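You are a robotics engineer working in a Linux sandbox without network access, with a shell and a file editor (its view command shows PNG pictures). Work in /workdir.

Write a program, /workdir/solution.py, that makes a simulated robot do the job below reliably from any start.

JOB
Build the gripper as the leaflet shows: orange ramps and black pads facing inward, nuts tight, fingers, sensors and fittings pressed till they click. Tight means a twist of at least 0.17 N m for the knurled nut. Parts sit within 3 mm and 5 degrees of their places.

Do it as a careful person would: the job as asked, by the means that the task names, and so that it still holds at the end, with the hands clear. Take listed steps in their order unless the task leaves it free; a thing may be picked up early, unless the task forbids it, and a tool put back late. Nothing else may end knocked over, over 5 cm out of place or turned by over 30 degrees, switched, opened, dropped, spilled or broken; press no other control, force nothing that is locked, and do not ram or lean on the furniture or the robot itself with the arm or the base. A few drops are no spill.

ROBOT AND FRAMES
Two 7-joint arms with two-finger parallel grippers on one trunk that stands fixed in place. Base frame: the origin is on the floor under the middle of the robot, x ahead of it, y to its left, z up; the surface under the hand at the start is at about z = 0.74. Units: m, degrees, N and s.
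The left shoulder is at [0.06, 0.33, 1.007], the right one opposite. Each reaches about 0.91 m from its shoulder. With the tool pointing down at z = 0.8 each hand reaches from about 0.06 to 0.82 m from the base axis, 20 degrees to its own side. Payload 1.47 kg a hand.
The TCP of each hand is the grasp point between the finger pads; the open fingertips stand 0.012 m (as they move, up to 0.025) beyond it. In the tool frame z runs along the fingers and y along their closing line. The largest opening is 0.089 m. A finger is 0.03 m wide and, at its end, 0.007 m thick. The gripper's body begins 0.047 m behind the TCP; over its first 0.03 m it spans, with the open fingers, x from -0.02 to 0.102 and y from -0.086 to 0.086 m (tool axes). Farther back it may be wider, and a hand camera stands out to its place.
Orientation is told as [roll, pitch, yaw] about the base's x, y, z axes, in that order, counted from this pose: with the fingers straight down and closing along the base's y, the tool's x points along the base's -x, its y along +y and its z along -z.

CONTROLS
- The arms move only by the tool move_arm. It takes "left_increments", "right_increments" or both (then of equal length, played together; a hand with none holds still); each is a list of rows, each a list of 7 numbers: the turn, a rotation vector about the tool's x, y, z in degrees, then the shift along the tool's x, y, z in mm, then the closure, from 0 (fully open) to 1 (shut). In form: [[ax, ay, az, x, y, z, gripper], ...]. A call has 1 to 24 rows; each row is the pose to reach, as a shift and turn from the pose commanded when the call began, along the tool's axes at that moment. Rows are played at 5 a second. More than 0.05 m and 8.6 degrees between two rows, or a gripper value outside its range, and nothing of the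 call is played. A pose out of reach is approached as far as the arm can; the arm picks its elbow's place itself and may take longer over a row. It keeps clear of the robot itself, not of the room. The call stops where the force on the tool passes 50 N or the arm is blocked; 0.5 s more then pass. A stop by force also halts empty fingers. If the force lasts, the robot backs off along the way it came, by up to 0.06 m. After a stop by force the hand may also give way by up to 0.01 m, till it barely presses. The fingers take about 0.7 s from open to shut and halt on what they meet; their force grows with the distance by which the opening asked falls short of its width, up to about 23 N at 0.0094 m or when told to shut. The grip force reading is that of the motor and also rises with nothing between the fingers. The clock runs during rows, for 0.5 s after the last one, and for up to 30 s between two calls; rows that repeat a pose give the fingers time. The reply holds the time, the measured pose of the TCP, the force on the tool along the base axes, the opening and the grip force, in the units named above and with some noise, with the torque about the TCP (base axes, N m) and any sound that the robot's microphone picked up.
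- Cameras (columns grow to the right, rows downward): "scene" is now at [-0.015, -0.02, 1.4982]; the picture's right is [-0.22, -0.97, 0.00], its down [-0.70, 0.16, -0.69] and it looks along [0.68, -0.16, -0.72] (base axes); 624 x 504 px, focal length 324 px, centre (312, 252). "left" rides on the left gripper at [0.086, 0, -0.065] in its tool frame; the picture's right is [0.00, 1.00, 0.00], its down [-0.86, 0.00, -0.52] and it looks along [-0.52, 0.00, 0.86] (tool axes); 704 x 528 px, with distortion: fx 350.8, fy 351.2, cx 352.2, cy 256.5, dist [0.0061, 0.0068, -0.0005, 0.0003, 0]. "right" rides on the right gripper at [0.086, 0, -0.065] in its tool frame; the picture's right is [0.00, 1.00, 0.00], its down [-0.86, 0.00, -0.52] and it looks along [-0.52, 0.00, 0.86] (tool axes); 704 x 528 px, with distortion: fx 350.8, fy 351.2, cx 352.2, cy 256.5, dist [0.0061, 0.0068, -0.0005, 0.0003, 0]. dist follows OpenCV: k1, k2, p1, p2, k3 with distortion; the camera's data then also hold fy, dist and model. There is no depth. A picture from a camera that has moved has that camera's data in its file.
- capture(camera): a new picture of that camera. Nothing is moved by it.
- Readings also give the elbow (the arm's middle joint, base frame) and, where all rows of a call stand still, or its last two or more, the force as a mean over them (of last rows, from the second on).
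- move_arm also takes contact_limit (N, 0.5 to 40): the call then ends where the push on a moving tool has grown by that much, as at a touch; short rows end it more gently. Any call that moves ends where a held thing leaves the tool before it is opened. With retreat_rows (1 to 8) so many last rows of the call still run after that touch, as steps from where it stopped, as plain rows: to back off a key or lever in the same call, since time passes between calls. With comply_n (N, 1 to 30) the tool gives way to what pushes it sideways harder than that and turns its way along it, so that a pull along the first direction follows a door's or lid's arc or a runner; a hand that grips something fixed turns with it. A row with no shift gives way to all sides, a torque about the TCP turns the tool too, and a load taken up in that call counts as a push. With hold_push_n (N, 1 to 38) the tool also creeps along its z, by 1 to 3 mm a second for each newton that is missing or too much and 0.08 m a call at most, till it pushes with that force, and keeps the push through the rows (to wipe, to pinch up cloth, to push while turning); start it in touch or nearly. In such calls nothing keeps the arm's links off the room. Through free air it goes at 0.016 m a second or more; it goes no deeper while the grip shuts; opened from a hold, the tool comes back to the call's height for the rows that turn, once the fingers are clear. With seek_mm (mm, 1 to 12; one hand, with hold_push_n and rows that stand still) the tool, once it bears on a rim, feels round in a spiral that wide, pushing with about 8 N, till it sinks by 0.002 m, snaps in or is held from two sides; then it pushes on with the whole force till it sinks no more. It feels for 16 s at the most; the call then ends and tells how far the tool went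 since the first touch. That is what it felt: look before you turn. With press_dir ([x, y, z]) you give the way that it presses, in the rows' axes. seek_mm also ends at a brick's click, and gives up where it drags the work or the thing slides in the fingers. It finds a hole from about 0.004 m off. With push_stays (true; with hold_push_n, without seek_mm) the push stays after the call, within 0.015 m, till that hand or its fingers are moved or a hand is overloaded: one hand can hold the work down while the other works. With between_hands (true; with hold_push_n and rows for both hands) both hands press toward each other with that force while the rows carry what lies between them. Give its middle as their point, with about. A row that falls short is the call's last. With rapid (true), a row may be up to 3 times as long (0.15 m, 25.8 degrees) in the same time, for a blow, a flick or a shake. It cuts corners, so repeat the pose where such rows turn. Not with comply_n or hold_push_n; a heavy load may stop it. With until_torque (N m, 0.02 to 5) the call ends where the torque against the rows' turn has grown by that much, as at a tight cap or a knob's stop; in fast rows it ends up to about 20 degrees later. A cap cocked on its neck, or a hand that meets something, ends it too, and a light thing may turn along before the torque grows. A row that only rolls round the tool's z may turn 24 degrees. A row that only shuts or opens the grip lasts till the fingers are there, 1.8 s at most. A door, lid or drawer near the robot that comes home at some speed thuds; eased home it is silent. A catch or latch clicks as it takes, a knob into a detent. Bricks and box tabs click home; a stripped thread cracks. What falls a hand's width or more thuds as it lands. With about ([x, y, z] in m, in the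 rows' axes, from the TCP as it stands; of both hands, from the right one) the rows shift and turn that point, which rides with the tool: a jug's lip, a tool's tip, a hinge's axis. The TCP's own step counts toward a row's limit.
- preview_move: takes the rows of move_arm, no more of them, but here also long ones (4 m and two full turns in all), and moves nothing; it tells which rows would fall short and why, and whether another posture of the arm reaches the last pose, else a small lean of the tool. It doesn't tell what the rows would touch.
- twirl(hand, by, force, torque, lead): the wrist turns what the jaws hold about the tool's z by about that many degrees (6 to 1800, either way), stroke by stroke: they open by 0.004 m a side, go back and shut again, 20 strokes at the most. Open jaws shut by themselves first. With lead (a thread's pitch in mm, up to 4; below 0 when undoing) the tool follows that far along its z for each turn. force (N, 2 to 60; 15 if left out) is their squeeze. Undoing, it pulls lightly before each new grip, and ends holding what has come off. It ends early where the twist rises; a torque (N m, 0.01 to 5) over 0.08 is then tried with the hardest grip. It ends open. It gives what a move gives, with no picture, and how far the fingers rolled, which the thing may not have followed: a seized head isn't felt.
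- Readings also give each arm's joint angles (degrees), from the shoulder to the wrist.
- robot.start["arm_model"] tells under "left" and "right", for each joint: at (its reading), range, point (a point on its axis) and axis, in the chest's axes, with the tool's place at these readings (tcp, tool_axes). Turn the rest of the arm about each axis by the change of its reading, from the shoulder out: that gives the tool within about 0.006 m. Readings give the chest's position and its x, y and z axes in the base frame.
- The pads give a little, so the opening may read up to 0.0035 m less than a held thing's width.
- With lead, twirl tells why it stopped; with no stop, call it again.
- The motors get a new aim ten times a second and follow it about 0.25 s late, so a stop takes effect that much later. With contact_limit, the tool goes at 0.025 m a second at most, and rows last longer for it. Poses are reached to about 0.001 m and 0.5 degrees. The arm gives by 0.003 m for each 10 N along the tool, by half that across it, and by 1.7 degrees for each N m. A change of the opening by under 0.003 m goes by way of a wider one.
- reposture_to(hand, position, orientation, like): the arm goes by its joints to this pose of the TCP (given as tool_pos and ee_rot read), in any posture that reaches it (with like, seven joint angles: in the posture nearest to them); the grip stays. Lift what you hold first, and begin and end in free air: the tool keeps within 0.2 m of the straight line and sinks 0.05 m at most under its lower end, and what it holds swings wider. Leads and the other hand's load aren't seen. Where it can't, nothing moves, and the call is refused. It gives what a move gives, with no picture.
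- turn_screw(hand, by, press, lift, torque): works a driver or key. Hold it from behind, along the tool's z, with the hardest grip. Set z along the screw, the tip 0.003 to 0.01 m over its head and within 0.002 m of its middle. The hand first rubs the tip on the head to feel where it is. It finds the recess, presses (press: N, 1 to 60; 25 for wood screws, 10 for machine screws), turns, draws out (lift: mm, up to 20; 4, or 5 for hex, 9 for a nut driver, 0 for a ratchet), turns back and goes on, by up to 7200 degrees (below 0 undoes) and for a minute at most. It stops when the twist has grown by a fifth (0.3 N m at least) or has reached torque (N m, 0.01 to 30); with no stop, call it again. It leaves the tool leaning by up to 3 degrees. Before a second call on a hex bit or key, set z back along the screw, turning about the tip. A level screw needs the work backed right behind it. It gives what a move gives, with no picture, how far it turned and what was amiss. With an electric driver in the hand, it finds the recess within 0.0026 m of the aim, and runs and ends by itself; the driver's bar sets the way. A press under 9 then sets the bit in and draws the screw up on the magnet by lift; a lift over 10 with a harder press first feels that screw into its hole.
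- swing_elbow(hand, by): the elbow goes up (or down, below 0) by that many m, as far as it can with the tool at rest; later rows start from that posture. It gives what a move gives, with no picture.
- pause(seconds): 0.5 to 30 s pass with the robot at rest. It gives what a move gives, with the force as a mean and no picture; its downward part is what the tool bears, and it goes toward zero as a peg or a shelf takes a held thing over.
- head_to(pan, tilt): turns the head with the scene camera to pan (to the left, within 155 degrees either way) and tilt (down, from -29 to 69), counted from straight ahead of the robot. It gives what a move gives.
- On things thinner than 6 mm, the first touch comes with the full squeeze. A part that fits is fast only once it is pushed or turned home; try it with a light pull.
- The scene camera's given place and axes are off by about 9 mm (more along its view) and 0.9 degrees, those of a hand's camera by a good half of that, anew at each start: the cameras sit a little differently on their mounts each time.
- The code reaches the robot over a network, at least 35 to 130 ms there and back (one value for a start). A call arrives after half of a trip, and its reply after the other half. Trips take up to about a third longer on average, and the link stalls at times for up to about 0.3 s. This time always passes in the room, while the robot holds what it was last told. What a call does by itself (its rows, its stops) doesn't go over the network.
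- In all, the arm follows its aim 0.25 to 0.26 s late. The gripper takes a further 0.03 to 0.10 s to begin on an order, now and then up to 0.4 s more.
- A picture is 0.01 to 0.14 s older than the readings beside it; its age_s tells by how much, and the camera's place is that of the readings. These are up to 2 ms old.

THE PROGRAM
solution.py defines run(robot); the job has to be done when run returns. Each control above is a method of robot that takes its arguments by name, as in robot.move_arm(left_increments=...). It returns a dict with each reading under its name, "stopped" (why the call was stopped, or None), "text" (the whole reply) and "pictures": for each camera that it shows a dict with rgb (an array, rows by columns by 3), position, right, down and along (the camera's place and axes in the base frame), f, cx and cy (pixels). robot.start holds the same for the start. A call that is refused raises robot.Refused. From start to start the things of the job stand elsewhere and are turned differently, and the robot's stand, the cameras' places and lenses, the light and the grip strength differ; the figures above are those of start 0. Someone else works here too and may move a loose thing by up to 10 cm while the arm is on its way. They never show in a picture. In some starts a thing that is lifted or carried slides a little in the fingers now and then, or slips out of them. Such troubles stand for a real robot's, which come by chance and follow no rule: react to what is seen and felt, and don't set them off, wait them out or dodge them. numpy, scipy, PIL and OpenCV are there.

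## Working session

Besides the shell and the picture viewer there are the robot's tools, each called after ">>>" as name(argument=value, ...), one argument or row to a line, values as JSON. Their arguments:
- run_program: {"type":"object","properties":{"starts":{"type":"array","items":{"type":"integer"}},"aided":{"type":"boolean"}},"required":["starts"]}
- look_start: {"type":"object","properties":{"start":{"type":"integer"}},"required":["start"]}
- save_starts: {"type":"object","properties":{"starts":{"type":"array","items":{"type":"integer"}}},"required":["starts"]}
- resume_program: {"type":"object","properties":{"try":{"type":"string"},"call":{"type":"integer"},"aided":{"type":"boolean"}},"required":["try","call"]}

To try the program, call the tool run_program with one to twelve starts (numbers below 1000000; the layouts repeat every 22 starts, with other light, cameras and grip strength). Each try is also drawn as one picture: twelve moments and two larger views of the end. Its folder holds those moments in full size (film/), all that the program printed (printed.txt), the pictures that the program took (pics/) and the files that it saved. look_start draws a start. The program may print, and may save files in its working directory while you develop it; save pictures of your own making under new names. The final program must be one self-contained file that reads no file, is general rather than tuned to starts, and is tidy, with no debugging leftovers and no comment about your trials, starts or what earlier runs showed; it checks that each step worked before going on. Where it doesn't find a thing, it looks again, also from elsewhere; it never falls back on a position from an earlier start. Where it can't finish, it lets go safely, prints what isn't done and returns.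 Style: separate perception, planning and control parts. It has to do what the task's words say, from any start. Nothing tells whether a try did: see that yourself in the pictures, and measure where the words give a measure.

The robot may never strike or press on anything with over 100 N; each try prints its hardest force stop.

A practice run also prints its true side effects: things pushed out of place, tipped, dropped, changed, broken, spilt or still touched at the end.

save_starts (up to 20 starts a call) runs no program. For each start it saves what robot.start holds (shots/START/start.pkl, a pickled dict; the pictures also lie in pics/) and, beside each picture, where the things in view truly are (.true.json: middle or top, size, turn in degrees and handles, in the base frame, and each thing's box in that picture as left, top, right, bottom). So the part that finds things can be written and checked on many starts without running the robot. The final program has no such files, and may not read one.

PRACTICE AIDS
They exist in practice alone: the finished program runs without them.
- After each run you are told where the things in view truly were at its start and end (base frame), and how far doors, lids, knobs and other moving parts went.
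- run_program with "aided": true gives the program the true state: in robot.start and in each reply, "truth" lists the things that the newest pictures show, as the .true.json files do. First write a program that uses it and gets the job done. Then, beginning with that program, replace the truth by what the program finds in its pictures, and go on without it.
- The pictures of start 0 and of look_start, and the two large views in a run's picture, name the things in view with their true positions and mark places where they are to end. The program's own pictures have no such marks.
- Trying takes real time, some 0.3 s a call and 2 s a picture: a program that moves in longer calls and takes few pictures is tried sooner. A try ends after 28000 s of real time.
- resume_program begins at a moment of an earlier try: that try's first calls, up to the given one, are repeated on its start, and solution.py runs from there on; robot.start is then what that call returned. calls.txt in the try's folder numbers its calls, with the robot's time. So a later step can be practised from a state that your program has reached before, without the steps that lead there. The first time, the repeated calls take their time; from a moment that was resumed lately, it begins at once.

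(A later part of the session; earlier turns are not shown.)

View /workdir/runs/043_start400/film.png

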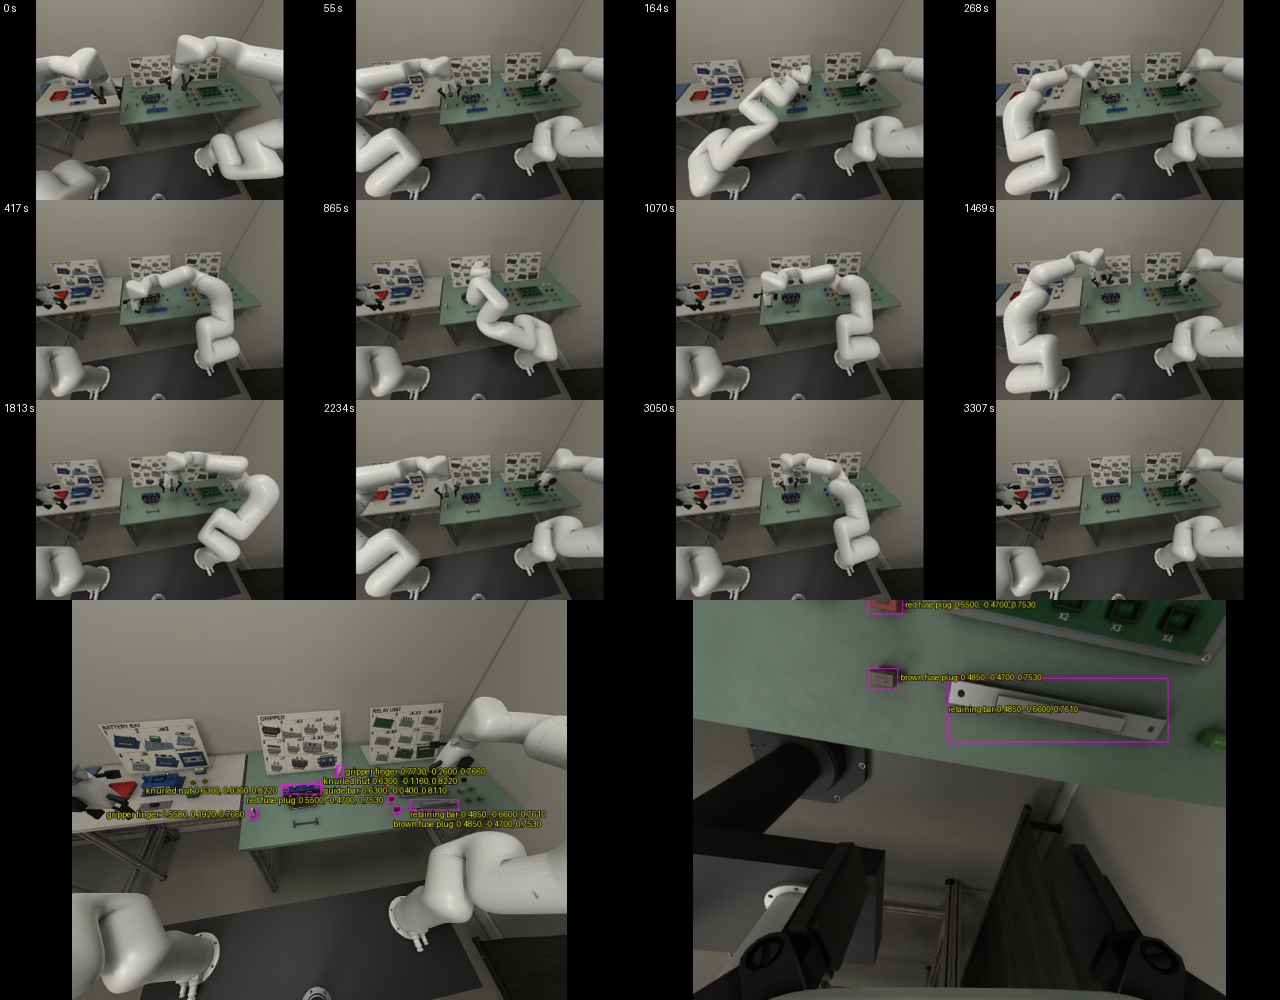

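```bash
cd /workdir && ls runs/043_start400/film; ls runs/043_start400/pics/*.png | sed 's/.*\///' | sort -n | tr '\n' ' ' | fold -w 200; cat src/j_job.py
```

```text
00_0s.png
01_55s.png
02_164s.png
03_268s.png
04_417s.png
05_865s.png
06_1070s.png
07_1469s.png
08_1813s.png
09_2234s.png
10_3050s.png
11_3307s.png
000_left.png 000_right.png 000_scene.png 001_left.png 002_right.png 007_right.png 011_right.png 013_right.png 015_right.png 018_right.png 020_right.png 023_right.png 025_right.png 028_right.png 036_le
ft.png 038_left.png 041_left.png 043_left.png 046_left.png 048_left.png 051_left.png 053_left.png 063_right.png 068_right.png 072_right.png 077_right.png 081_right.png 089_left.png 093_left.png 098_le
ft.png 104_left.png 111_right.png 116_right.png 119_right.png 126_right.png 131_right.png 134_right.png 141_right.png 148_left.png 152_left.png 156_left.png 162_left.png 169_right.png 174_right.png 17
7_right.png 181_right.png 186_right.png 191_right.png 201_left.png 204_left.png 206_left.png 208_left.png 210_left.png 212_left.png 214_left.png 216_left.png 223_right.png 225_right.png 227_right.png 
229_right.png 232_right.png 234_right.png 236_right.png 238_right.png 241_right.png 254_left.png 256_left.png 258_left.png 260_left.png 262_left.png 264_left.png 266_left.png 268_left.png 274_right.pn
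g 276_right.png 278_right.png 280_right.png 282_right.png 284_right.png 286_right.png 289_right.png 293_right.png 297_right.png 301_right.png 306_right.png 309_right.png 313_right.png 317_right.png 32
3_right.png 326_right.png 330_right.png 334_right.png 356_right.png 362_left.png 366_left.png 369_left.png 379_right.png 383_right.png 386_right.png 403_right.png 409_right.png 413_right.png 416_right
.png 421_right.png 425_right.png 428_right.png 432_right.png 435_right.png 441_right.png 444_right.png 448_right.png 459_left.png 461_left.png 463_left.png 465_left.png 467_left.png 469_left.png 471_l
eft.png 473_left.png 479_right.png 481_right.png 483_right.png 486_right.png 488_right.png 490_right.png 492_right.png 494_right.png 497_right.png 499_right.png 501_right.png 503_right.png 506_right.p
ng 508_right.png 514_left.png 517_left.png 519_left.png 521_left.png 524_left.png 526_left.png 532_right.png 537_right.png 540_right.png 549_left.png 553_left.png 556_left.png 560_left.png 565_left.pn
g 572_left.png 574_left.png 576_left.png 578_left.png 580_left.png 582_left.png 584_left.png 586_left.png 592_right.png 594_right.png 596_right.png 598_right.png 600_right.png 602_right.png 604_right.
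png 606_right.png 609_right.png 611_right.png 614_right.png 616_right.png 619_right.png 621_right.png 627_left.png 629_left.png 631_left.png 633_left.png 636_left.png 638_left.png 644_left.png 646_lef
t.png 648_left.png 650_left.png 652_left.png 654_left.png 656_left.png 658_left.png 664_right.png 666_right.png 668_right.png 670_right.png 672_right.png 674_right.png 676_right.png 678_right.png 681_
right.png 684_right.png 686_right.png 688_right.png 691_right.png 693_right.png 699_left.png 701_left.png 703_left.png 705_left.png 708_left.png 710_left.png 716_left.png 718_left.png 720_left.png 722
_left.png 725_left.png 727_left.png 729_left.png 731_left.png 737_right.png 739_right.png 741_right.png 743_right.png 745_right.png 747_right.png 749_right.png 751_right.png 754_right.png 756_right.pn
g 758_right.png 760_right.png 763_right.png 765_right.png 772_left.png 774_left.png 776_left.png 778_left.png 781_left.png 783_left.png 789_left.png 791_left.png 793_left.png 795_left.png 797_left.png
 799_left.png 801_left.png 803_left.png 810_right.png 812_right.png 814_right.png 816_right.png 818_right.png 820_right.png 822_right.png 824_right.png 827_right.png 829_right.png 831_right.png 833_ri
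ght.png 836_right.png 838_right.png 844_left.png 846_left.png 848_left.png 850_left.png 853_left.png 855_left.png 862_left.png 864_left.png 866_left.png 868_left.png 870_left.png 872_left.png 874_left
.png 876_left.png 882_right.png 884_right.png 886_right.png 888_right.png 890_right.png 892_right.png 894_right.png 896_right.png 899_right.png 901_right.png 903_right.png 905_right.png 908_right.png 
910_right.png 917_left.png 919_left.png 921_left.png 923_left.png 926_left.png 928_left.png 934_left.png 936_left.png 938_left.png 940_left.png 942_left.png 944_left.png 946_left.png 948_left.png 953_
right.png 955_right.png 957_right.png 959_right.png 962_right.png 964_right.png 966_right.png 968_right.png 971_right.png 973_right.png 975_right.png 977_right.png 980_right.png 982_right.png 988_left
.png 990_left.png 992_left.png 994_left.png 997_left.png 999_left.png 1006_left.png 1008_left.png 1010_left.png 1012_left.png 1014_left.png 1016_left.png 1018_left.png 1020_left.png 1026_right.png 102
8_right.png 1030_right.png 1032_right.png 1034_right.png 1036_right.png 1038_right.png 1040_right.png 1043_right.png 1045_right.png 1047_right.png 1049_right.png 1052_right.png 1054_right.png 1060_lef
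t.png 1062_left.png 1064_left.png 1066_left.png 1069_left.png 1072_left.png 1078_left.png 1080_left.png 1082_left.png 1084_left.png 1086_left.png 1088_left.png 1090_left.png 1092_left.png 1098_right.p
ng 1100_right.png 1102_right.png 1104_right.png 1106_right.png 1108_right.png 1110_right.png 1112_right.png 1115_right.png 1117_right.png 1119_right.png 1122_right.png 1125_right.png 1127_right.png 11
33_left.png 1135_left.png 1137_left.png 1139_left.png 1142_left.png 1144_left.png 1149_left.png 1151_left.png 1153_left.png 1155_left.png 1157_left.png 1159_left.png 1161_left.png 1163_left.png 1169_r
ight.png 1171_right.png 1173_right.png 1175_right.png 1178_right.png 1180_right.png 1182_right.png 1184_right.png 1187_right.png 1189_right.png 1191_right.png 1193_right.png 1196_right.png 1198_right.
png 1204_left.png 1206_left.png 1208_left.png 1210_left.png 1213_left.png 1215_left.png 1221_left.png 1223_left.png 1225_left.png 1227_left.png 1229_left.png 1231_left.png 1233_left.png 1235_left.png 
1241_right.png 1243_right.png 1245_right.png 1247_right.png 1250_right.png 1252_right.png 1254_right.png 1256_right.png 1259_right.png 1261_right.png 1263_right.png 1265_right.png 1268_right.png 1270_
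right.png 1276_left.png 1278_left.png 1280_left.png 1282_left.png 1285_left.png 1287_left.png 1293_left.png 1295_left.png 1297_left.png 1299_left.png 1301_left.png 1303_left.png 1305_left.png 1307_lef
t.png 1314_right.png 1316_right.png 1318_right.png 1320_right.png 1322_right.png 1324_right.png 1326_right.png 1328_right.png 1331_right.png 1333_right.png 1335_right.png 1337_right.png 1340_right.png
 1342_right.png 1348_left.png 1350_left.png 1352_left.png 1354_left.png 1357_left.png 1359_left.png 1365_left.png 1367_left.png 1369_left.png 1371_left.png 1373_left.png 1375_left.png 1377_left.png 13
79_left.png 1385_right.png 1387_right.png 1389_right.png 1391_right.png 1393_right.png 1396_right.png 1398_right.png 1400_right.png 1403_right.png 1405_right.png 1407_right.png 1409_right.png 1412_rig
ht.png 1414_right.png 1420_left.png 1422_left.png 1424_left.png 1426_left.png 1429_left.png 1431_left.png 1437_left.png 1439_left.png 1441_left.png 1443_left.png 1445_left.png 1447_left.png 1449_left.
png 1451_left.png 1456_right.png 1458_right.png 1460_right.png 1462_right.png 1464_right.png 1466_right.png 1468_right.png 1470_right.png 1474_right.png 1476_right.png 1478_right.png 1480_right.png 14
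83_right.png 1485_right.png 1491_left.png 1493_left.png 1495_left.png 1497_left.png 1500_left.png 1502_left.png 

# ======================================================================================================================
# The job
# ======================================================================================================================

TABLE_HEIGHT = 740.0
FIRST_LOOKS = (("right", 500, -80, -15), ("left", 500, 120, 15), ("right", 480, -330, -15), ("right", 400, -80, -15))

# Pictures for the right hand, mirrored for the left: the point looked at (from the body), bearing, slant and distance.
SURVEY = (((-110, -130, 0), 0, 15, 290), ((-15, 0, 54), -10, 40, 190), ((-40, -230, 0), -60, 25, 290),
          ((-15, 0, 54), -90, 5, 180), ((70, -130, 0), -170, 20, 270), ((-15, 0, 54), -180, 35, 180),
          ((-15, 0, 54), -270, 5, 180), ((0, -130, 0), -270, 30, 280))
SEARCH = (((-170, -60, 0), 0, 5, 260), ((-120, -280, 0), -30, 10, 260), ((130, -300, 0), -20, 30, 280),
          ((140, -80, 0), 0, 25, 250), ((0, -80, 10), -260, 45, 200), ((40, -30, 10), -190, 40, 210))

TRIES_PER_SEAT, PLANS_PER_MOVE, PLACES_PER_PART = 14, 12, 3
PITCH, THREAD = 1.0, 6.2  # the nuts' pitch, and their way on the studs
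TORQUE = 0.23  # N m; a nut is tight from 0.17 on


class Job:
    """Fills the seats in the leaflet's order. After any trouble it clears the hands, looks again and plans anew."""

    def __init__(self, robot):
        self.rig = Rig(robot)
        self.arms = {arm.side: arm for arm in self.rig.arms}
        self.bench = self.planner = None
        self.surveyed = False
        self.aside, self.asides = 0, (wrapped(17 * n, 60) for n in itertools.count())  # each survey has other bearings
        self.carried = self.imprint = None  # the move whose part is in a hand, and how it lies there
        self.fixed = None  # the last seat whose part was felt to be home and fast
        self.overlooked = []  # places at which a close view didn't show the part that was mapped there

    @property
    def open_seats(self):
        return SEATS[self.bench.filled if self.bench else 0:]

    def build(self):
        for arm in self.rig.arms:
            with contextlib.suppress(Trouble):
                arm.park()
        for seat in SEATS:
            for _ in range(TRIES_PER_SEAT):
                if seat not in self.open_seats:
                    break
                try:
                    self.advance(seat)
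                except (Trouble, ArithmeticError, LookupError, ValueError, cv2.error) as trouble:
                    print(f"{seat.name}: {trouble}")
                    self.clear_hands()
                    self.surveyed = False
            if seat in self.open_seats:
                return

    def advance(self, seat):
        """Makes one move toward filling the seat."""
        if not self.surveyed:
            self.survey(seat)
            if (seat.fixing == "lay" or self.fixed is seat) and self.bench.fill():
                return
        arm, move = self.plan(seat)
        self.take(arm, move)
        if move.way_out is not None:
            self.bring(arm, move)
        if move.seat:
            self.fit(arm, move)
        else:
            self.set_down(arm, move)

    def plan(self, seat):
        """The next move that the robot's own preview agrees with, and its arm made ready."""
        for _ in range(PLANS_PER_MOVE):
            move = self.planner.next_move(seat)
            if move is None:
                break
            arm = self.ready(move.reach.side)
            beyond = arm.shortfall([move.hover, move.grasp, move.arrival, move.release])
            if beyond is None:
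                return arm, move
            self.planner.avoid(move.reach, move.grasp if beyond < 2 else move.release, 2)
        self.planner.failures.clear()
        raise Trouble("there is no way to take such a part")

    def plan_aside(self, arm, move):
        """The move, changed to end at a free place that the preview agrees with; or else where the part came from."""
        for _ in range(PLANS_PER_MOVE):
            aside = self.planner.to_table(move, move.seat) or self.planner.to_table(move, None)
            if aside is None:
                break
            if arm.shortfall([aside.arrival, aside.release]) is None:
                return aside
            self.planner.avoid(aside.reach, aside.release, 2)
        return replace(move, goal=move.part.pose, seat=None)

    # Getting about ----------------------------------------------------------------------------------------------------

    def space(self):
        """For moves among the parts; or, as long as they aren't mapped, well above them and short of the leaflet."""
        if self.surveyed:
            return Space.on(self.bench, self.carried and self.carried.part)
        if not self.bench:
            return Space(TABLE_HEIGHT + 90)
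        x, y, z = self.bench.body[:3, 3]
        leaflet = leaflet_shape(x + 165, y - 600, y + 600, z), np.eye(4)
        return Space(max(z, TABLE_HEIGHT) + 90, self.bench.assembly + [leaflet])

    def travel(self, arm, goal):
        shapes = [(hand_shape(opening), np.eye(4)) for opening in arm.openings]
        if self.carried:
            shapes.append((self.carried.part.kind.shape, inverse(self.carried.grip.tool)))
        waypoints = route(arm.reach, self.space(), shapes, arm.aim, goal, arm.roll)
        if waypoints is None:
            raise Trouble(f"the {arm.side} hand has no free way")
        arm.go(waypoints)

    def withdraw(self, arm):
        """Takes an empty hand up out of the work and parks it."""
        rise = TABLE_HEIGHT + 200 - arm.aim[2, 3]
        if rise > 0:
            lifted = shifted(arm.aim, min(rise, 40) * Z)
            inward = np.clip(arm.reach.stretch(lifted) - 570, 0, 50) * arm.reach.inward(lifted)
            with contextlib.suppress(Trouble):
                arm.go([lifted, shifted(arm.aim, rise * Z + inward)])
        with contextlib.suppress(Trouble):
            arm.go([shifted(arm.aim, max(arm.home[2, 3] - arm.aim[2, 3], 0) * Z - 30 * X), arm.home])
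        with contextlib.suppress(Trouble):
            arm.park()
        if not arm.parked:
            raise Trouble(f"the {arm.side} arm didn't get out of the way")

    def ready(self, side):
        """That arm, in a good posture and with the other one out of its way."""
        for arm in self.rig.arms:
            if arm.cramped if arm.side == side else not arm.parked:
                self.withdraw(arm)
        return self.arms[side]

    def clear_hands(self):
        """Sets down what is held and parks both arms."""
        for arm in self.rig.arms:
            if arm.holds and self.carried:
                with contextlib.suppress(Trouble):
                    self.put_aside(arm, self.carried)
            if not arm.parked:
                with contextlib.suppress(Trouble):
                    if arm.closure == 1.0:
                        arm.let_go(max(arm.opening + 8, 12))
                    self.carried = None
                    self.withdraw(arm)

    # Looking ----------------------------------------------------------------------------------------------------------

    def find_body(self):
        """Looks down from one place after another till the body is seen clearly, or else takes the best sight."""
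        sights = []
        for side, x, y, yaw in FIRST_LOOKS:
            arm = self.ready(side)
            self.travel(arm, frame((x, y, TABLE_HEIGHT + 260), attitude(yaw + self.aside / 2)))
            sights.append(find_body(arm.look(), TABLE_HEIGHT))
            if sights[-1][0] > 0.75:
                break
        support, body = best_of(sights)
        if support < 0.45:
            raise Trouble("the gripper's body isn't in sight")
        return body

    def photograph(self, plan):
        """Takes the pictures of a plan with both hands."""
        views = []
        for side in sorted(self.arms, key=lambda side: self.arms[side].parked):
            arm, mirror = self.ready(side), self.arms[side].reach.sign
            arm.set_opening(FULL_OPENING)
            for point, heading, slant, distance in plan:
                target = self.bench.body[:3, 3] + np.multiply(point, (1, mirror, 1))
                pose = viewpoint(arm.reach, self.space(), target, mirror * heading + self.aside, slant, distance)
                try:
                    if pose is not None:
                        self.travel(arm, pose)
                        views.append(arm.look())
                except Trouble:
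                    self.withdraw(arm)
        return views

    def survey(self, seat):
        """Maps the bench; the first time, it also finds the body and where the cameras really sit."""
        self.aside = next(self.asides)
        if not self.planner:
            self.bench = None
            self.bench = Bench(self.find_body())
        views = self.photograph(SURVEY)
        if not self.planner:
            body = calibrate(views, self.bench.body, TABLE_HEIGHT)
            if body is None:
                raise Trouble("the pictures of the body don't agree")
            self.bench = Bench(body)
            self.planner = Planner(self.bench, [arm.reach for arm in self.rig.arms])
        self.bench.map(views)
        if self.bench.missing:
            self.bench.map(views + self.photograph(SEARCH), thorough=True)
        if not any(part.kind is seat.kind for part in self.bench.loose):
            raise Trouble("no such part is in sight")
        self.surveyed = True

    def relocate(self, arm, part):
        """Takes a close look at the part. The map is believed instead if it has shown the part there a second time."""
        pose = locate(arm.look(), part, self.bench)
        if pose is not None:
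            part.pose = pose
        elif not any(np.linalg.norm(part.middle - place) < 3 for place in self.overlooked):
            self.overlooked.append(part.middle)
            raise Trouble("the part isn't where it was")

    def check_load(self, arm, move):
        """Looks at the part in the hand, and takes a slide into the grip."""
        slide = self.imprint.slide(arm.look())
        if slide is not None:
            move.grip = replace(move.grip, tool=inverse(shifted(self.imprint.held, slide * Z)))

    # Handling ---------------------------------------------------------------------------------------------------------

    def take(self, arm, move):
        """Closes the fingers on the part and notes how it lies between them."""
        arm.set_opening(move.opening)
        self.travel(arm, move.hover)
        if move.way_out is not None:
            self.relocate(arm, move.part)
        arm.feel([shifted(move.hover, -16 * move.way_in)], 4)
        if all(arm.feel([move.grasp], limit) > 2.5 for limit in (4, 3, 3)):
            self.give_up(arm, move, "the fingers met something on their way to the part")
        if abs(arm.grip() - move.grip.width) > 3.5:
            self.give_up(arm, move, "the fingers didn't close on the part")
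        planned, middle = inverse(move.grip.tool), move.part.kind.shape.middle
        error = carry(inverse(arm.pose), move.part.middle) - carry(planned, middle)
        expected = shifted(planned, error * (1, 0, 1))
        self.imprint = Imprint(arm.look(), move.part.kind, expected, self.bench.things(without=move.part))
        move.grip = replace(move.grip, tool=inverse(self.imprint.held))
        self.carried = move

    def give_up(self, arm, move, reason):
        """Leaves the part where it is, and backs off."""
        self.planner.avoid(move.reach, move.grasp)
        self.carried = None
        arm.let_go(move.opening)
        arm.feel([move.hover], 10)
        raise Trouble(reason)

    def bring(self, arm, move):
        """Lifts the part and carries it to above its goal."""
        start = arm.aim
        if arm.feel([shifted(start, 3 * Z + 15 * move.way_out), shifted(start, HOVER * move.way_out)], 10) > 5:
            arm.feel([start], 10)
            self.give_up(arm, move, "the part doesn't come free")
        self.travel(arm, move.arrival)
        if abs(arm.opening - move.grip.width) > 3.5:
            raise Trouble("the part has shifted in the fingers")
        self.check_load(arm, move)
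        if move.seat:
            arm.feel([shifted(move.release, (move.seat.depth + 4) * Z)], 4)

    def put_aside(self, arm, move):
        """Takes the part in the hand to a free place on the table, or to another one if that doesn't do."""
        rise = move.arrival[2, 3] - arm.aim[2, 3]
        if rise > 0 and level_gap(arm.aim, move.release) < 15 and arm.feel([shifted(arm.aim, rise * Z)], 15) > 5:
            raise Trouble("the part doesn't come free")
        for _ in range(PLACES_PER_PART):
            move = self.carried = self.plan_aside(arm, move)
            with contextlib.suppress(Trouble):
                self.travel(arm, move.arrival)
                self.check_load(arm, move)
                self.set_down(arm, move)
            if not arm.holds:
                return
            self.planner.avoid(move.reach, move.release, 2)

    def set_down(self, arm, move):
        for limit in (3, 5):
            arm.feel([shifted(move.release, height * Z) for height in (min(15, self.height(arm, move)), -10)], limit)
            if self.height(arm, move) < 2:
                break
        if self.height(arm, move) > 12:
            self.planner.avoid(move.reach, move.release, 2)
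            raise Trouble("the place on the table isn't free")
        self.let_go(arm, move, HOVER)
        move.part.pose = settled(move.part.kind, move.goal, self.bench.ground.z)

    def let_go(self, arm, move, rise):
        arm.let_go(move.opening)
        self.carried = None
        arm.go([shifted(arm.aim, 10 * Z), shifted(arm.aim, rise * Z)], 15)

    @staticmethod
    def height(arm, move):
        """How far the part in the hand is above its goal."""
        return arm.pose[2, 3] - move.release[2, 3]

    # Fitting ----------------------------------------------------------------------------------------------------------

    def fit(self, arm, move):
        """Sends the part home, makes it fast, lets go and looks whether it is there."""
        seat = move.seat
        self.rig.sounds.clear()
        self.insert(arm, move, THREAD if seat.fixing == "screw" else 0.0)
        if seat.fixing == "click":
            self.latch(arm, move)
        elif seat.fixing == "screw":
            self.screw_down(arm, move)
        self.let_go(arm, move, 35)
        if self.rig.latched is False:
            raise Trouble("the part has come loose again")
        self.fixed, pose = seat, pose_in_seat([arm.look()], seat, self.bench)
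        move.part.pose = move.part.pose if pose is None else pose
        if pose is None or not self.bench.fill():
            raise Trouble("the part isn't seen in its place")

    def insert(self, arm, move, level):
        """Lowers the part till it rests so far above its seat: gently, feeling round for the way, and more firmly."""
        for limit, seeking in ((6, False), (8, True), (12, False), (8, True)):
            target = shifted(move.release, level * Z)
            if seeking:
                arm.seek(10, 3)
                self.check_load(arm, move)
                target = shifted(arm.aim, (level - self.height(arm, move)) * Z)
            if self.height(arm, move) > level - 1 or seeking:
                arm.feel([shifted(target, -(1 + limit / 3) * Z)], limit)
            if self.height(arm, move) < level + 1.5 or self.rig.latched:
                return
        self.planner.avoid(move.reach, move.release)
        raise Trouble("the part doesn't go in")

    def latch(self, arm, move):
        """Presses the part till it clicks, or holds against a light pull."""
        for force in (11, 15, 19):
            arm.ease()
            if self.rig.latched:
                return
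            arm.seek(force, 2)
        if not self.rig.latched:
            pressed = self.height(arm, move)
            arm.feel([shifted(arm.aim, 2.5 * Z)], 3)
            if self.height(arm, move) > pressed + 1.2 or self.rig.latched is False:
                raise Trouble("the part doesn't click home")

    def screw_down(self, arm, move):
        """Turns the nut down till it is tight. One that binds early is backed off and started again."""
        way = min(self.height(arm, move), THREAD)
        for _ in range(3):
            turned = self.tighten(arm, move, way)
            if turned > 360 * (way / PITCH - 1.5):
                return
            arm.twirl(-(turned + 90), 2 * TORQUE, -PITCH)
            arm.let_go(move.opening)
        raise Trouble("the nut binds before it is down")

    def tighten(self, arm, move, way):
        """Turns the nut, which has so far to go, till the twist has risen twice running. Returns the angle turned."""
        turned, stops = 0.0, 0
        while True:
            rolled, risen = arm.twirl(90 if stops else 720, TORQUE, PITCH)
            turned, stops = turned + rolled, stops + 1 if risen else 0
            if stops == 2:
                return turned
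            if turned > 360 * (way / PITCH + 4) or rolled < 1 and not risen:
                raise Trouble("the nut doesn't tighten")
            arm.go([shifted(move.release, max(way - turned / 360 * PITCH, 0) * Z)])


def run(robot):
    job = Job(robot)
    try:
        job.build()
    finally:
        job.clear_hands()
        undone = ", ".join(seat.name for seat in job.open_seats)
        print(f"Not done: {undone}" if undone else "The gripper is built.")
```

```bash
cd /workdir && python - <<'E'
from PIL import Image, ImageDraw
import glob,os
names=['421_right','425_right','428_right','432_right','435_right','441_right','444_right','448_right','532_right','537_right','540_right','549_left','553_left','556_left','560_left','565_left']
W,H=440,330
im=Image.new('RGB',(W*4,H*4))
for i,n in enumerate(names):
    a=Image.open(f'runs/043_start400/pics/{n}.png').convert('RGB').resize((W,H))
    ImageDraw.Draw(a).text((4,4),n,fill=(255,255,0))
    im.paste(a,((i%4)*W,(i//4)*H))
im.save('v/s400a.png')
E
sed -n '415,460p' runs/043_start400/calls.txt | tr '\n' ';'; echo; sed -n '528,572p' runs/043_start400/calls.txt | tr '\n' ';'
```

```text
415 1098.3 s capture;416 1100.3 s move_arm;417 1100.3 s capture;418 1103.9 s move_arm;419 1104.0 s capture;420 1106.2 s move_arm;421 1106.2 s capture;422 1107.8 s move_arm;423 1111.9 s move_arm;424 1114.6 s reposture_to;425 1119.6 s move_arm;426 1120.6 s move_arm;427 1120.6 s capture;428 1122.6 s move_arm;429 1122.7 s capture;430 1125.5 s move_arm;431 1125.5 s capture;432 1127.9 s move_arm;433 1127.9 s capture;434 1131.5 s move_arm;435 1131.6 s capture;436 1133.3 s move_arm;437 1133.4 s capture;438 1136.6 s move_arm;439 1136.8 s capture;440 1139.2 s move_arm;441 1139.2 s capture;442 1147.8 s move_arm;443 1151.8 s move_arm;444 1151.8 s capture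;445 1154.0 s move_arm;446 1154.0 s capture;447 1156.0 s move_arm;448 1156.1 s capture;449 1158.3 s move_arm;450 1158.3 s capture;451 1163.4 s move_arm;452 1167.0 s move_arm;453 1167.0 s capture;454 1170.2 s move_arm;455 1170.2 s capture;456 1172.0 s move_arm;457 1176.2 s move_arm;458 1178.6 s reposture_to;459 1183.6 s move_arm;460 1185.1 s move_arm;
528 1336.9 s capture;529 1339.3 s move_arm;530 1339.3 s capture;531 1340.9 s move_arm;532 1345.5 s move_arm;533 1348.3 s reposture_to;534 1353.3 s move_arm;535 1354.3 s move_arm;536 1354.4 s capture;537 1356.1 s move_arm;538 1356.2 s capture;539 1359.0 s move_arm;540 1359.0 s capture;541 1361.4 s move_arm;542 1361.4 s capture;543 1365.0 s move_arm;544 1365.1 s capture;545 1366.8 s move_arm;546 1366.9 s capture;547 1370.7 s move_arm;548 1370.7 s capture;549 1372.9 s move_arm;550 1373.0 s capture;551 1382.0 s move_arm;552 1385.9 s move_arm;553 1386.0 s capture;554 1388.1 s move_arm;555 1388.2 s capture;556 1390.2 s move_arm;557 1390.2 s capture;558 1392.4 s move_arm;559 1392.5 s capture;560 1397.6 s move_arm;561 1400.9 s move_arm;562 1400.9 s capture;563 1404.1 s move_arm;564 1404.1 s capture;565 1405.9 s move_arm;566 1410.1 s move_arm;567 1412.2 s reposture_to;568 1417.2 s move_arm;569 1418.4 s move_arm;570 1418.4 s capture;571 1420.8 s move_arm;572 1420.8 s capture;
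```

View /workdir/v/s400a.png

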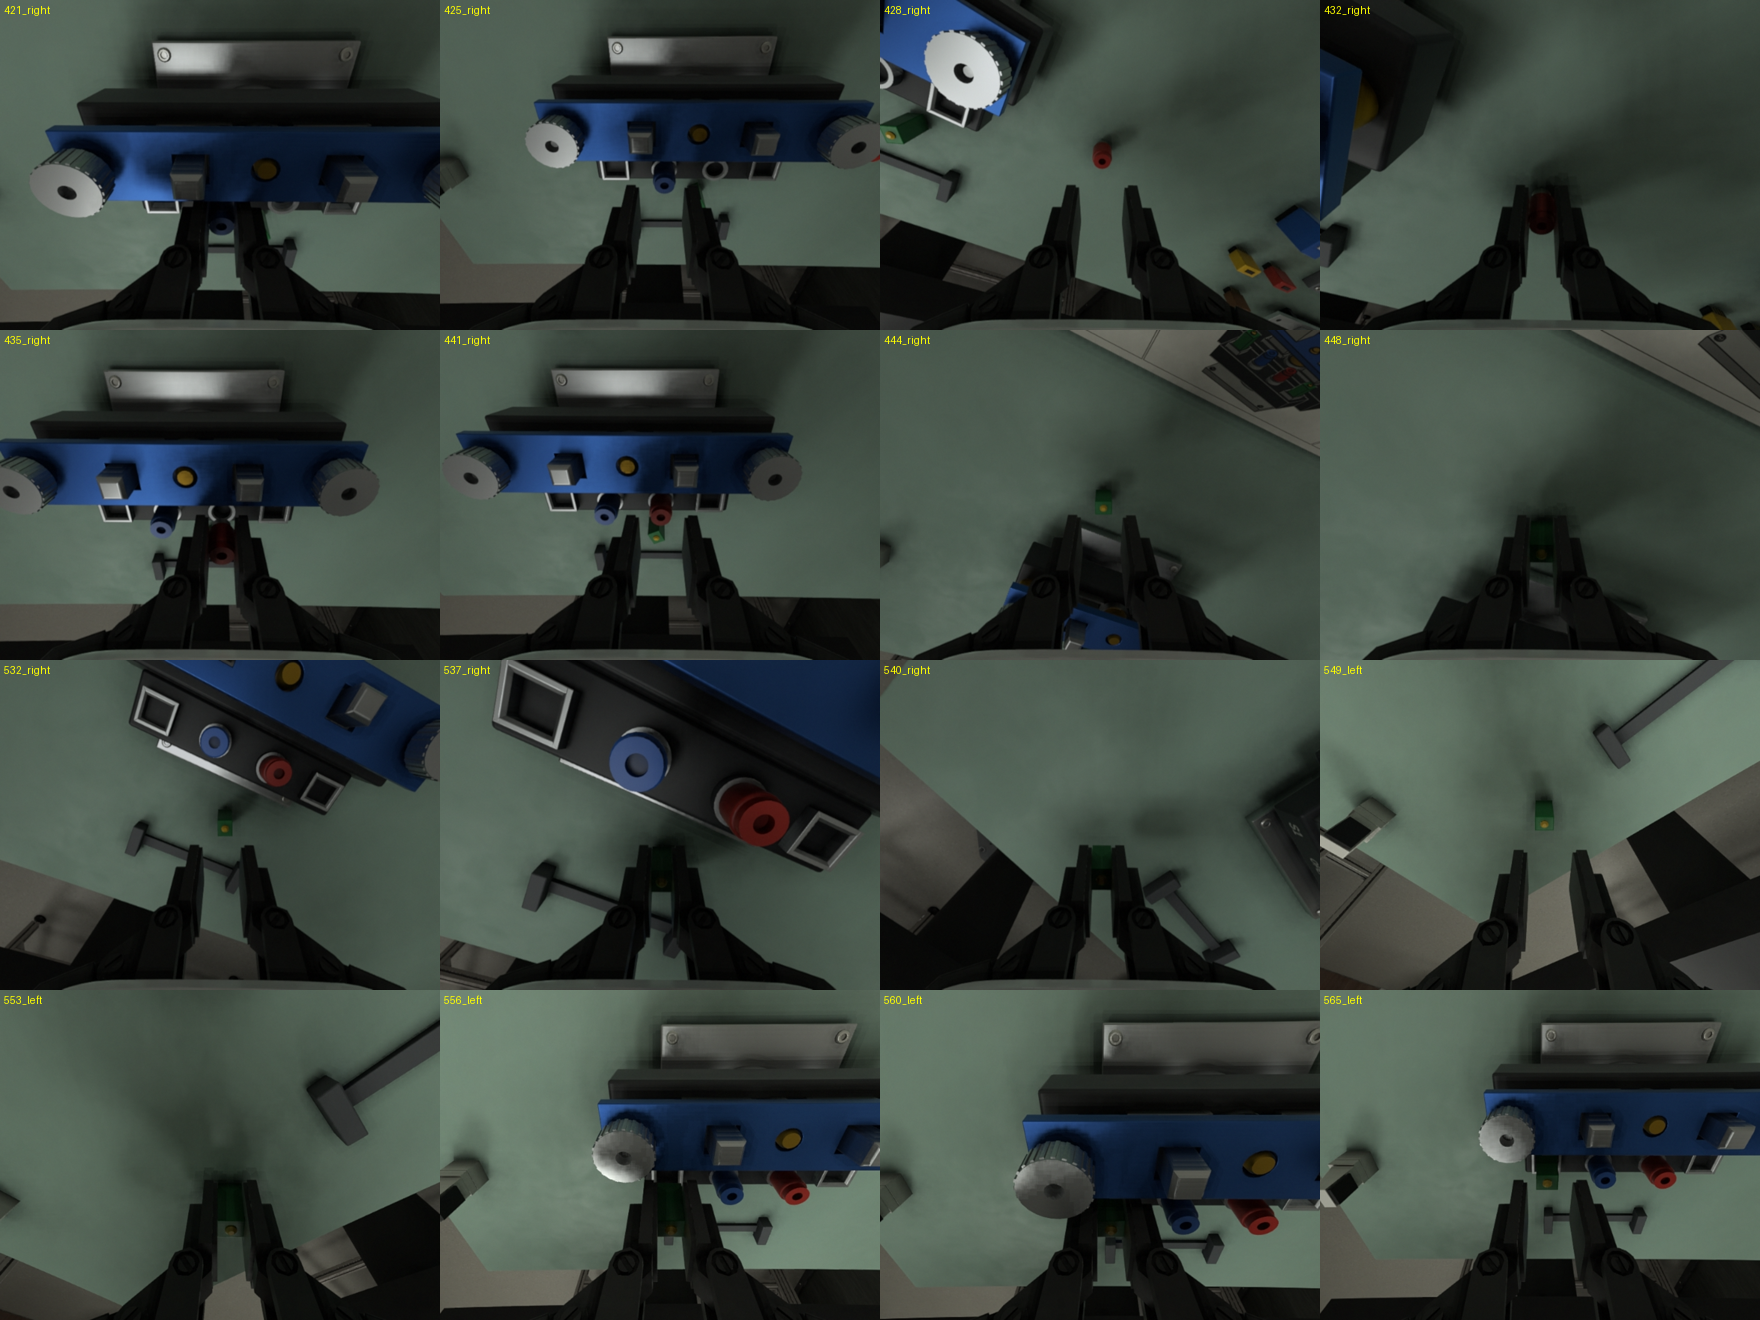

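```bash
cd /workdir && python - <<'E'
from PIL import Image, ImageDraw
import glob,os
names='459_left 461_left 463_left 465_left 467_left 469_left 471_left 473_left 479_right 481_right 483_right 486_right 488_right 490_right 492_right 494_right 497_right 499_right 501_right 503_right 506_right 508_right 514_left 517_left 519_left 521_left 524_left 526_left'.split()
W,H=352,264
im=Image.new('RGB',(W*5,H*6))
for i,n in enumerate(names):
    a=Image.open(f'runs/043_start400/pics/{n}.png').convert('RGB').point(lambda v:min(255,int(255*(v/255)**0.7))).resize((W,H))
    ImageDraw.Draw(a).text((4,4),n,fill=(255,255,0))
    im.paste(a,((i%5)*W,(i//5)*H))
im.save('v/s400b.png')
E
```

```text
(no output)
```

View /workdir/v/s400b.png

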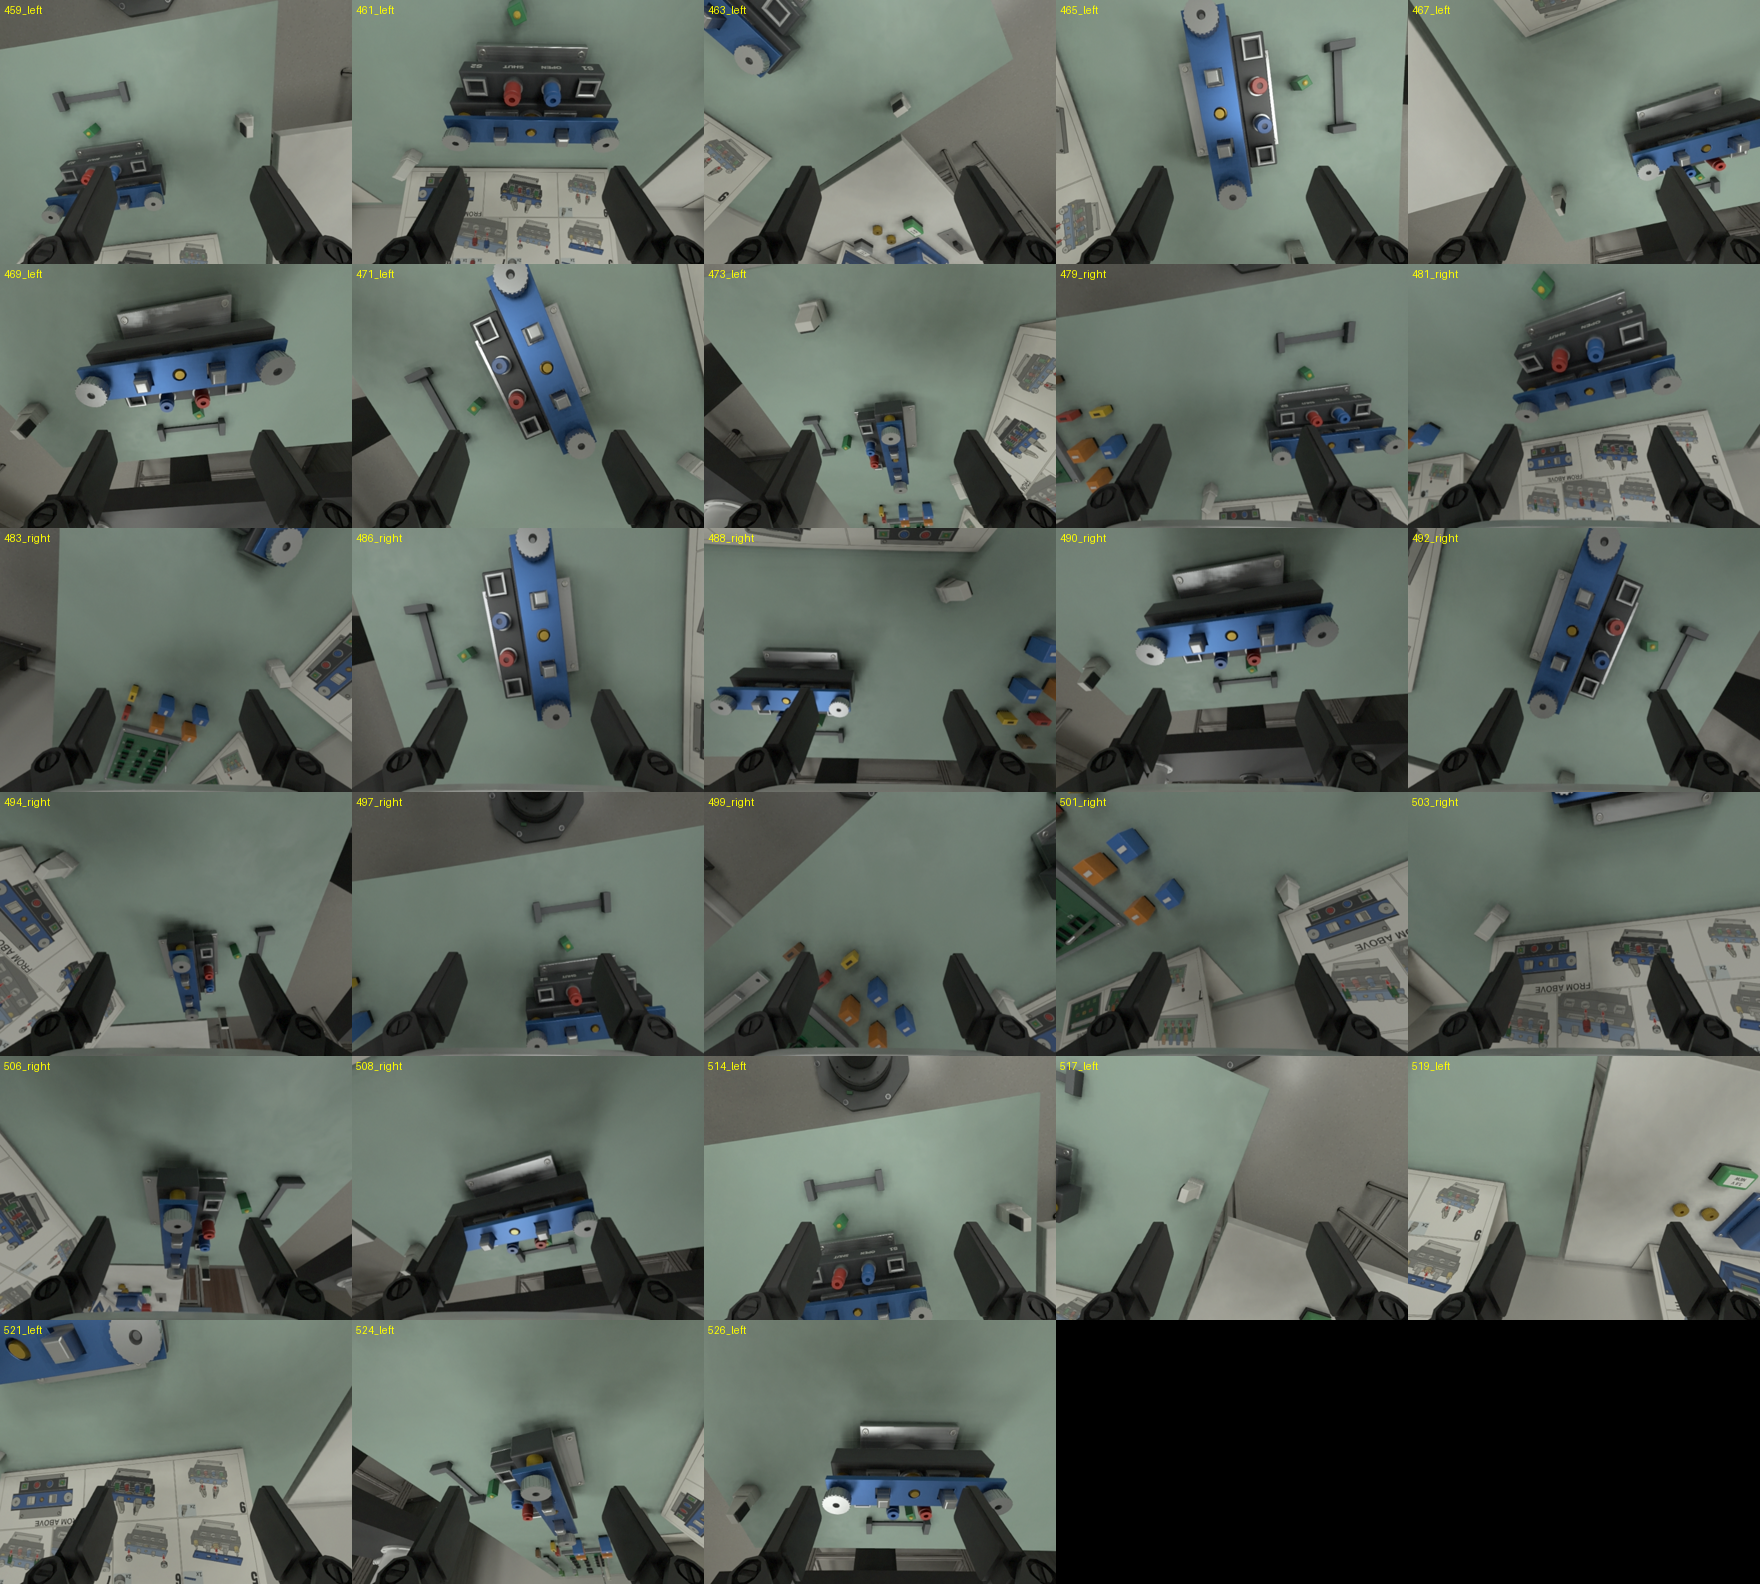

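```bash
cd /workdir && python - <<'E'
from PIL import Image, ImageDraw
import glob,os
names='497_right 609_right 681_right 754_right 827_right 899_right 514_left 627_left'.split()
im=Image.new('RGB',(1600,4*330))
for i,n in enumerate(names):
    a=Image.open(f'runs/043_start400/pics/{n}.png').convert('RGB').point(lambda v:min(255,int(255*(v/255)**0.6))).crop((150,0,550,165)).resize((800,330),Image.LANCZOS)
    ImageDraw.Draw(a).text((4,4),n,fill=(255,255,0))
    im.paste(a,((i%2)*800,(i//2)*330))
im.save('v/s400c.png')
E
```

```text
(no output)
```

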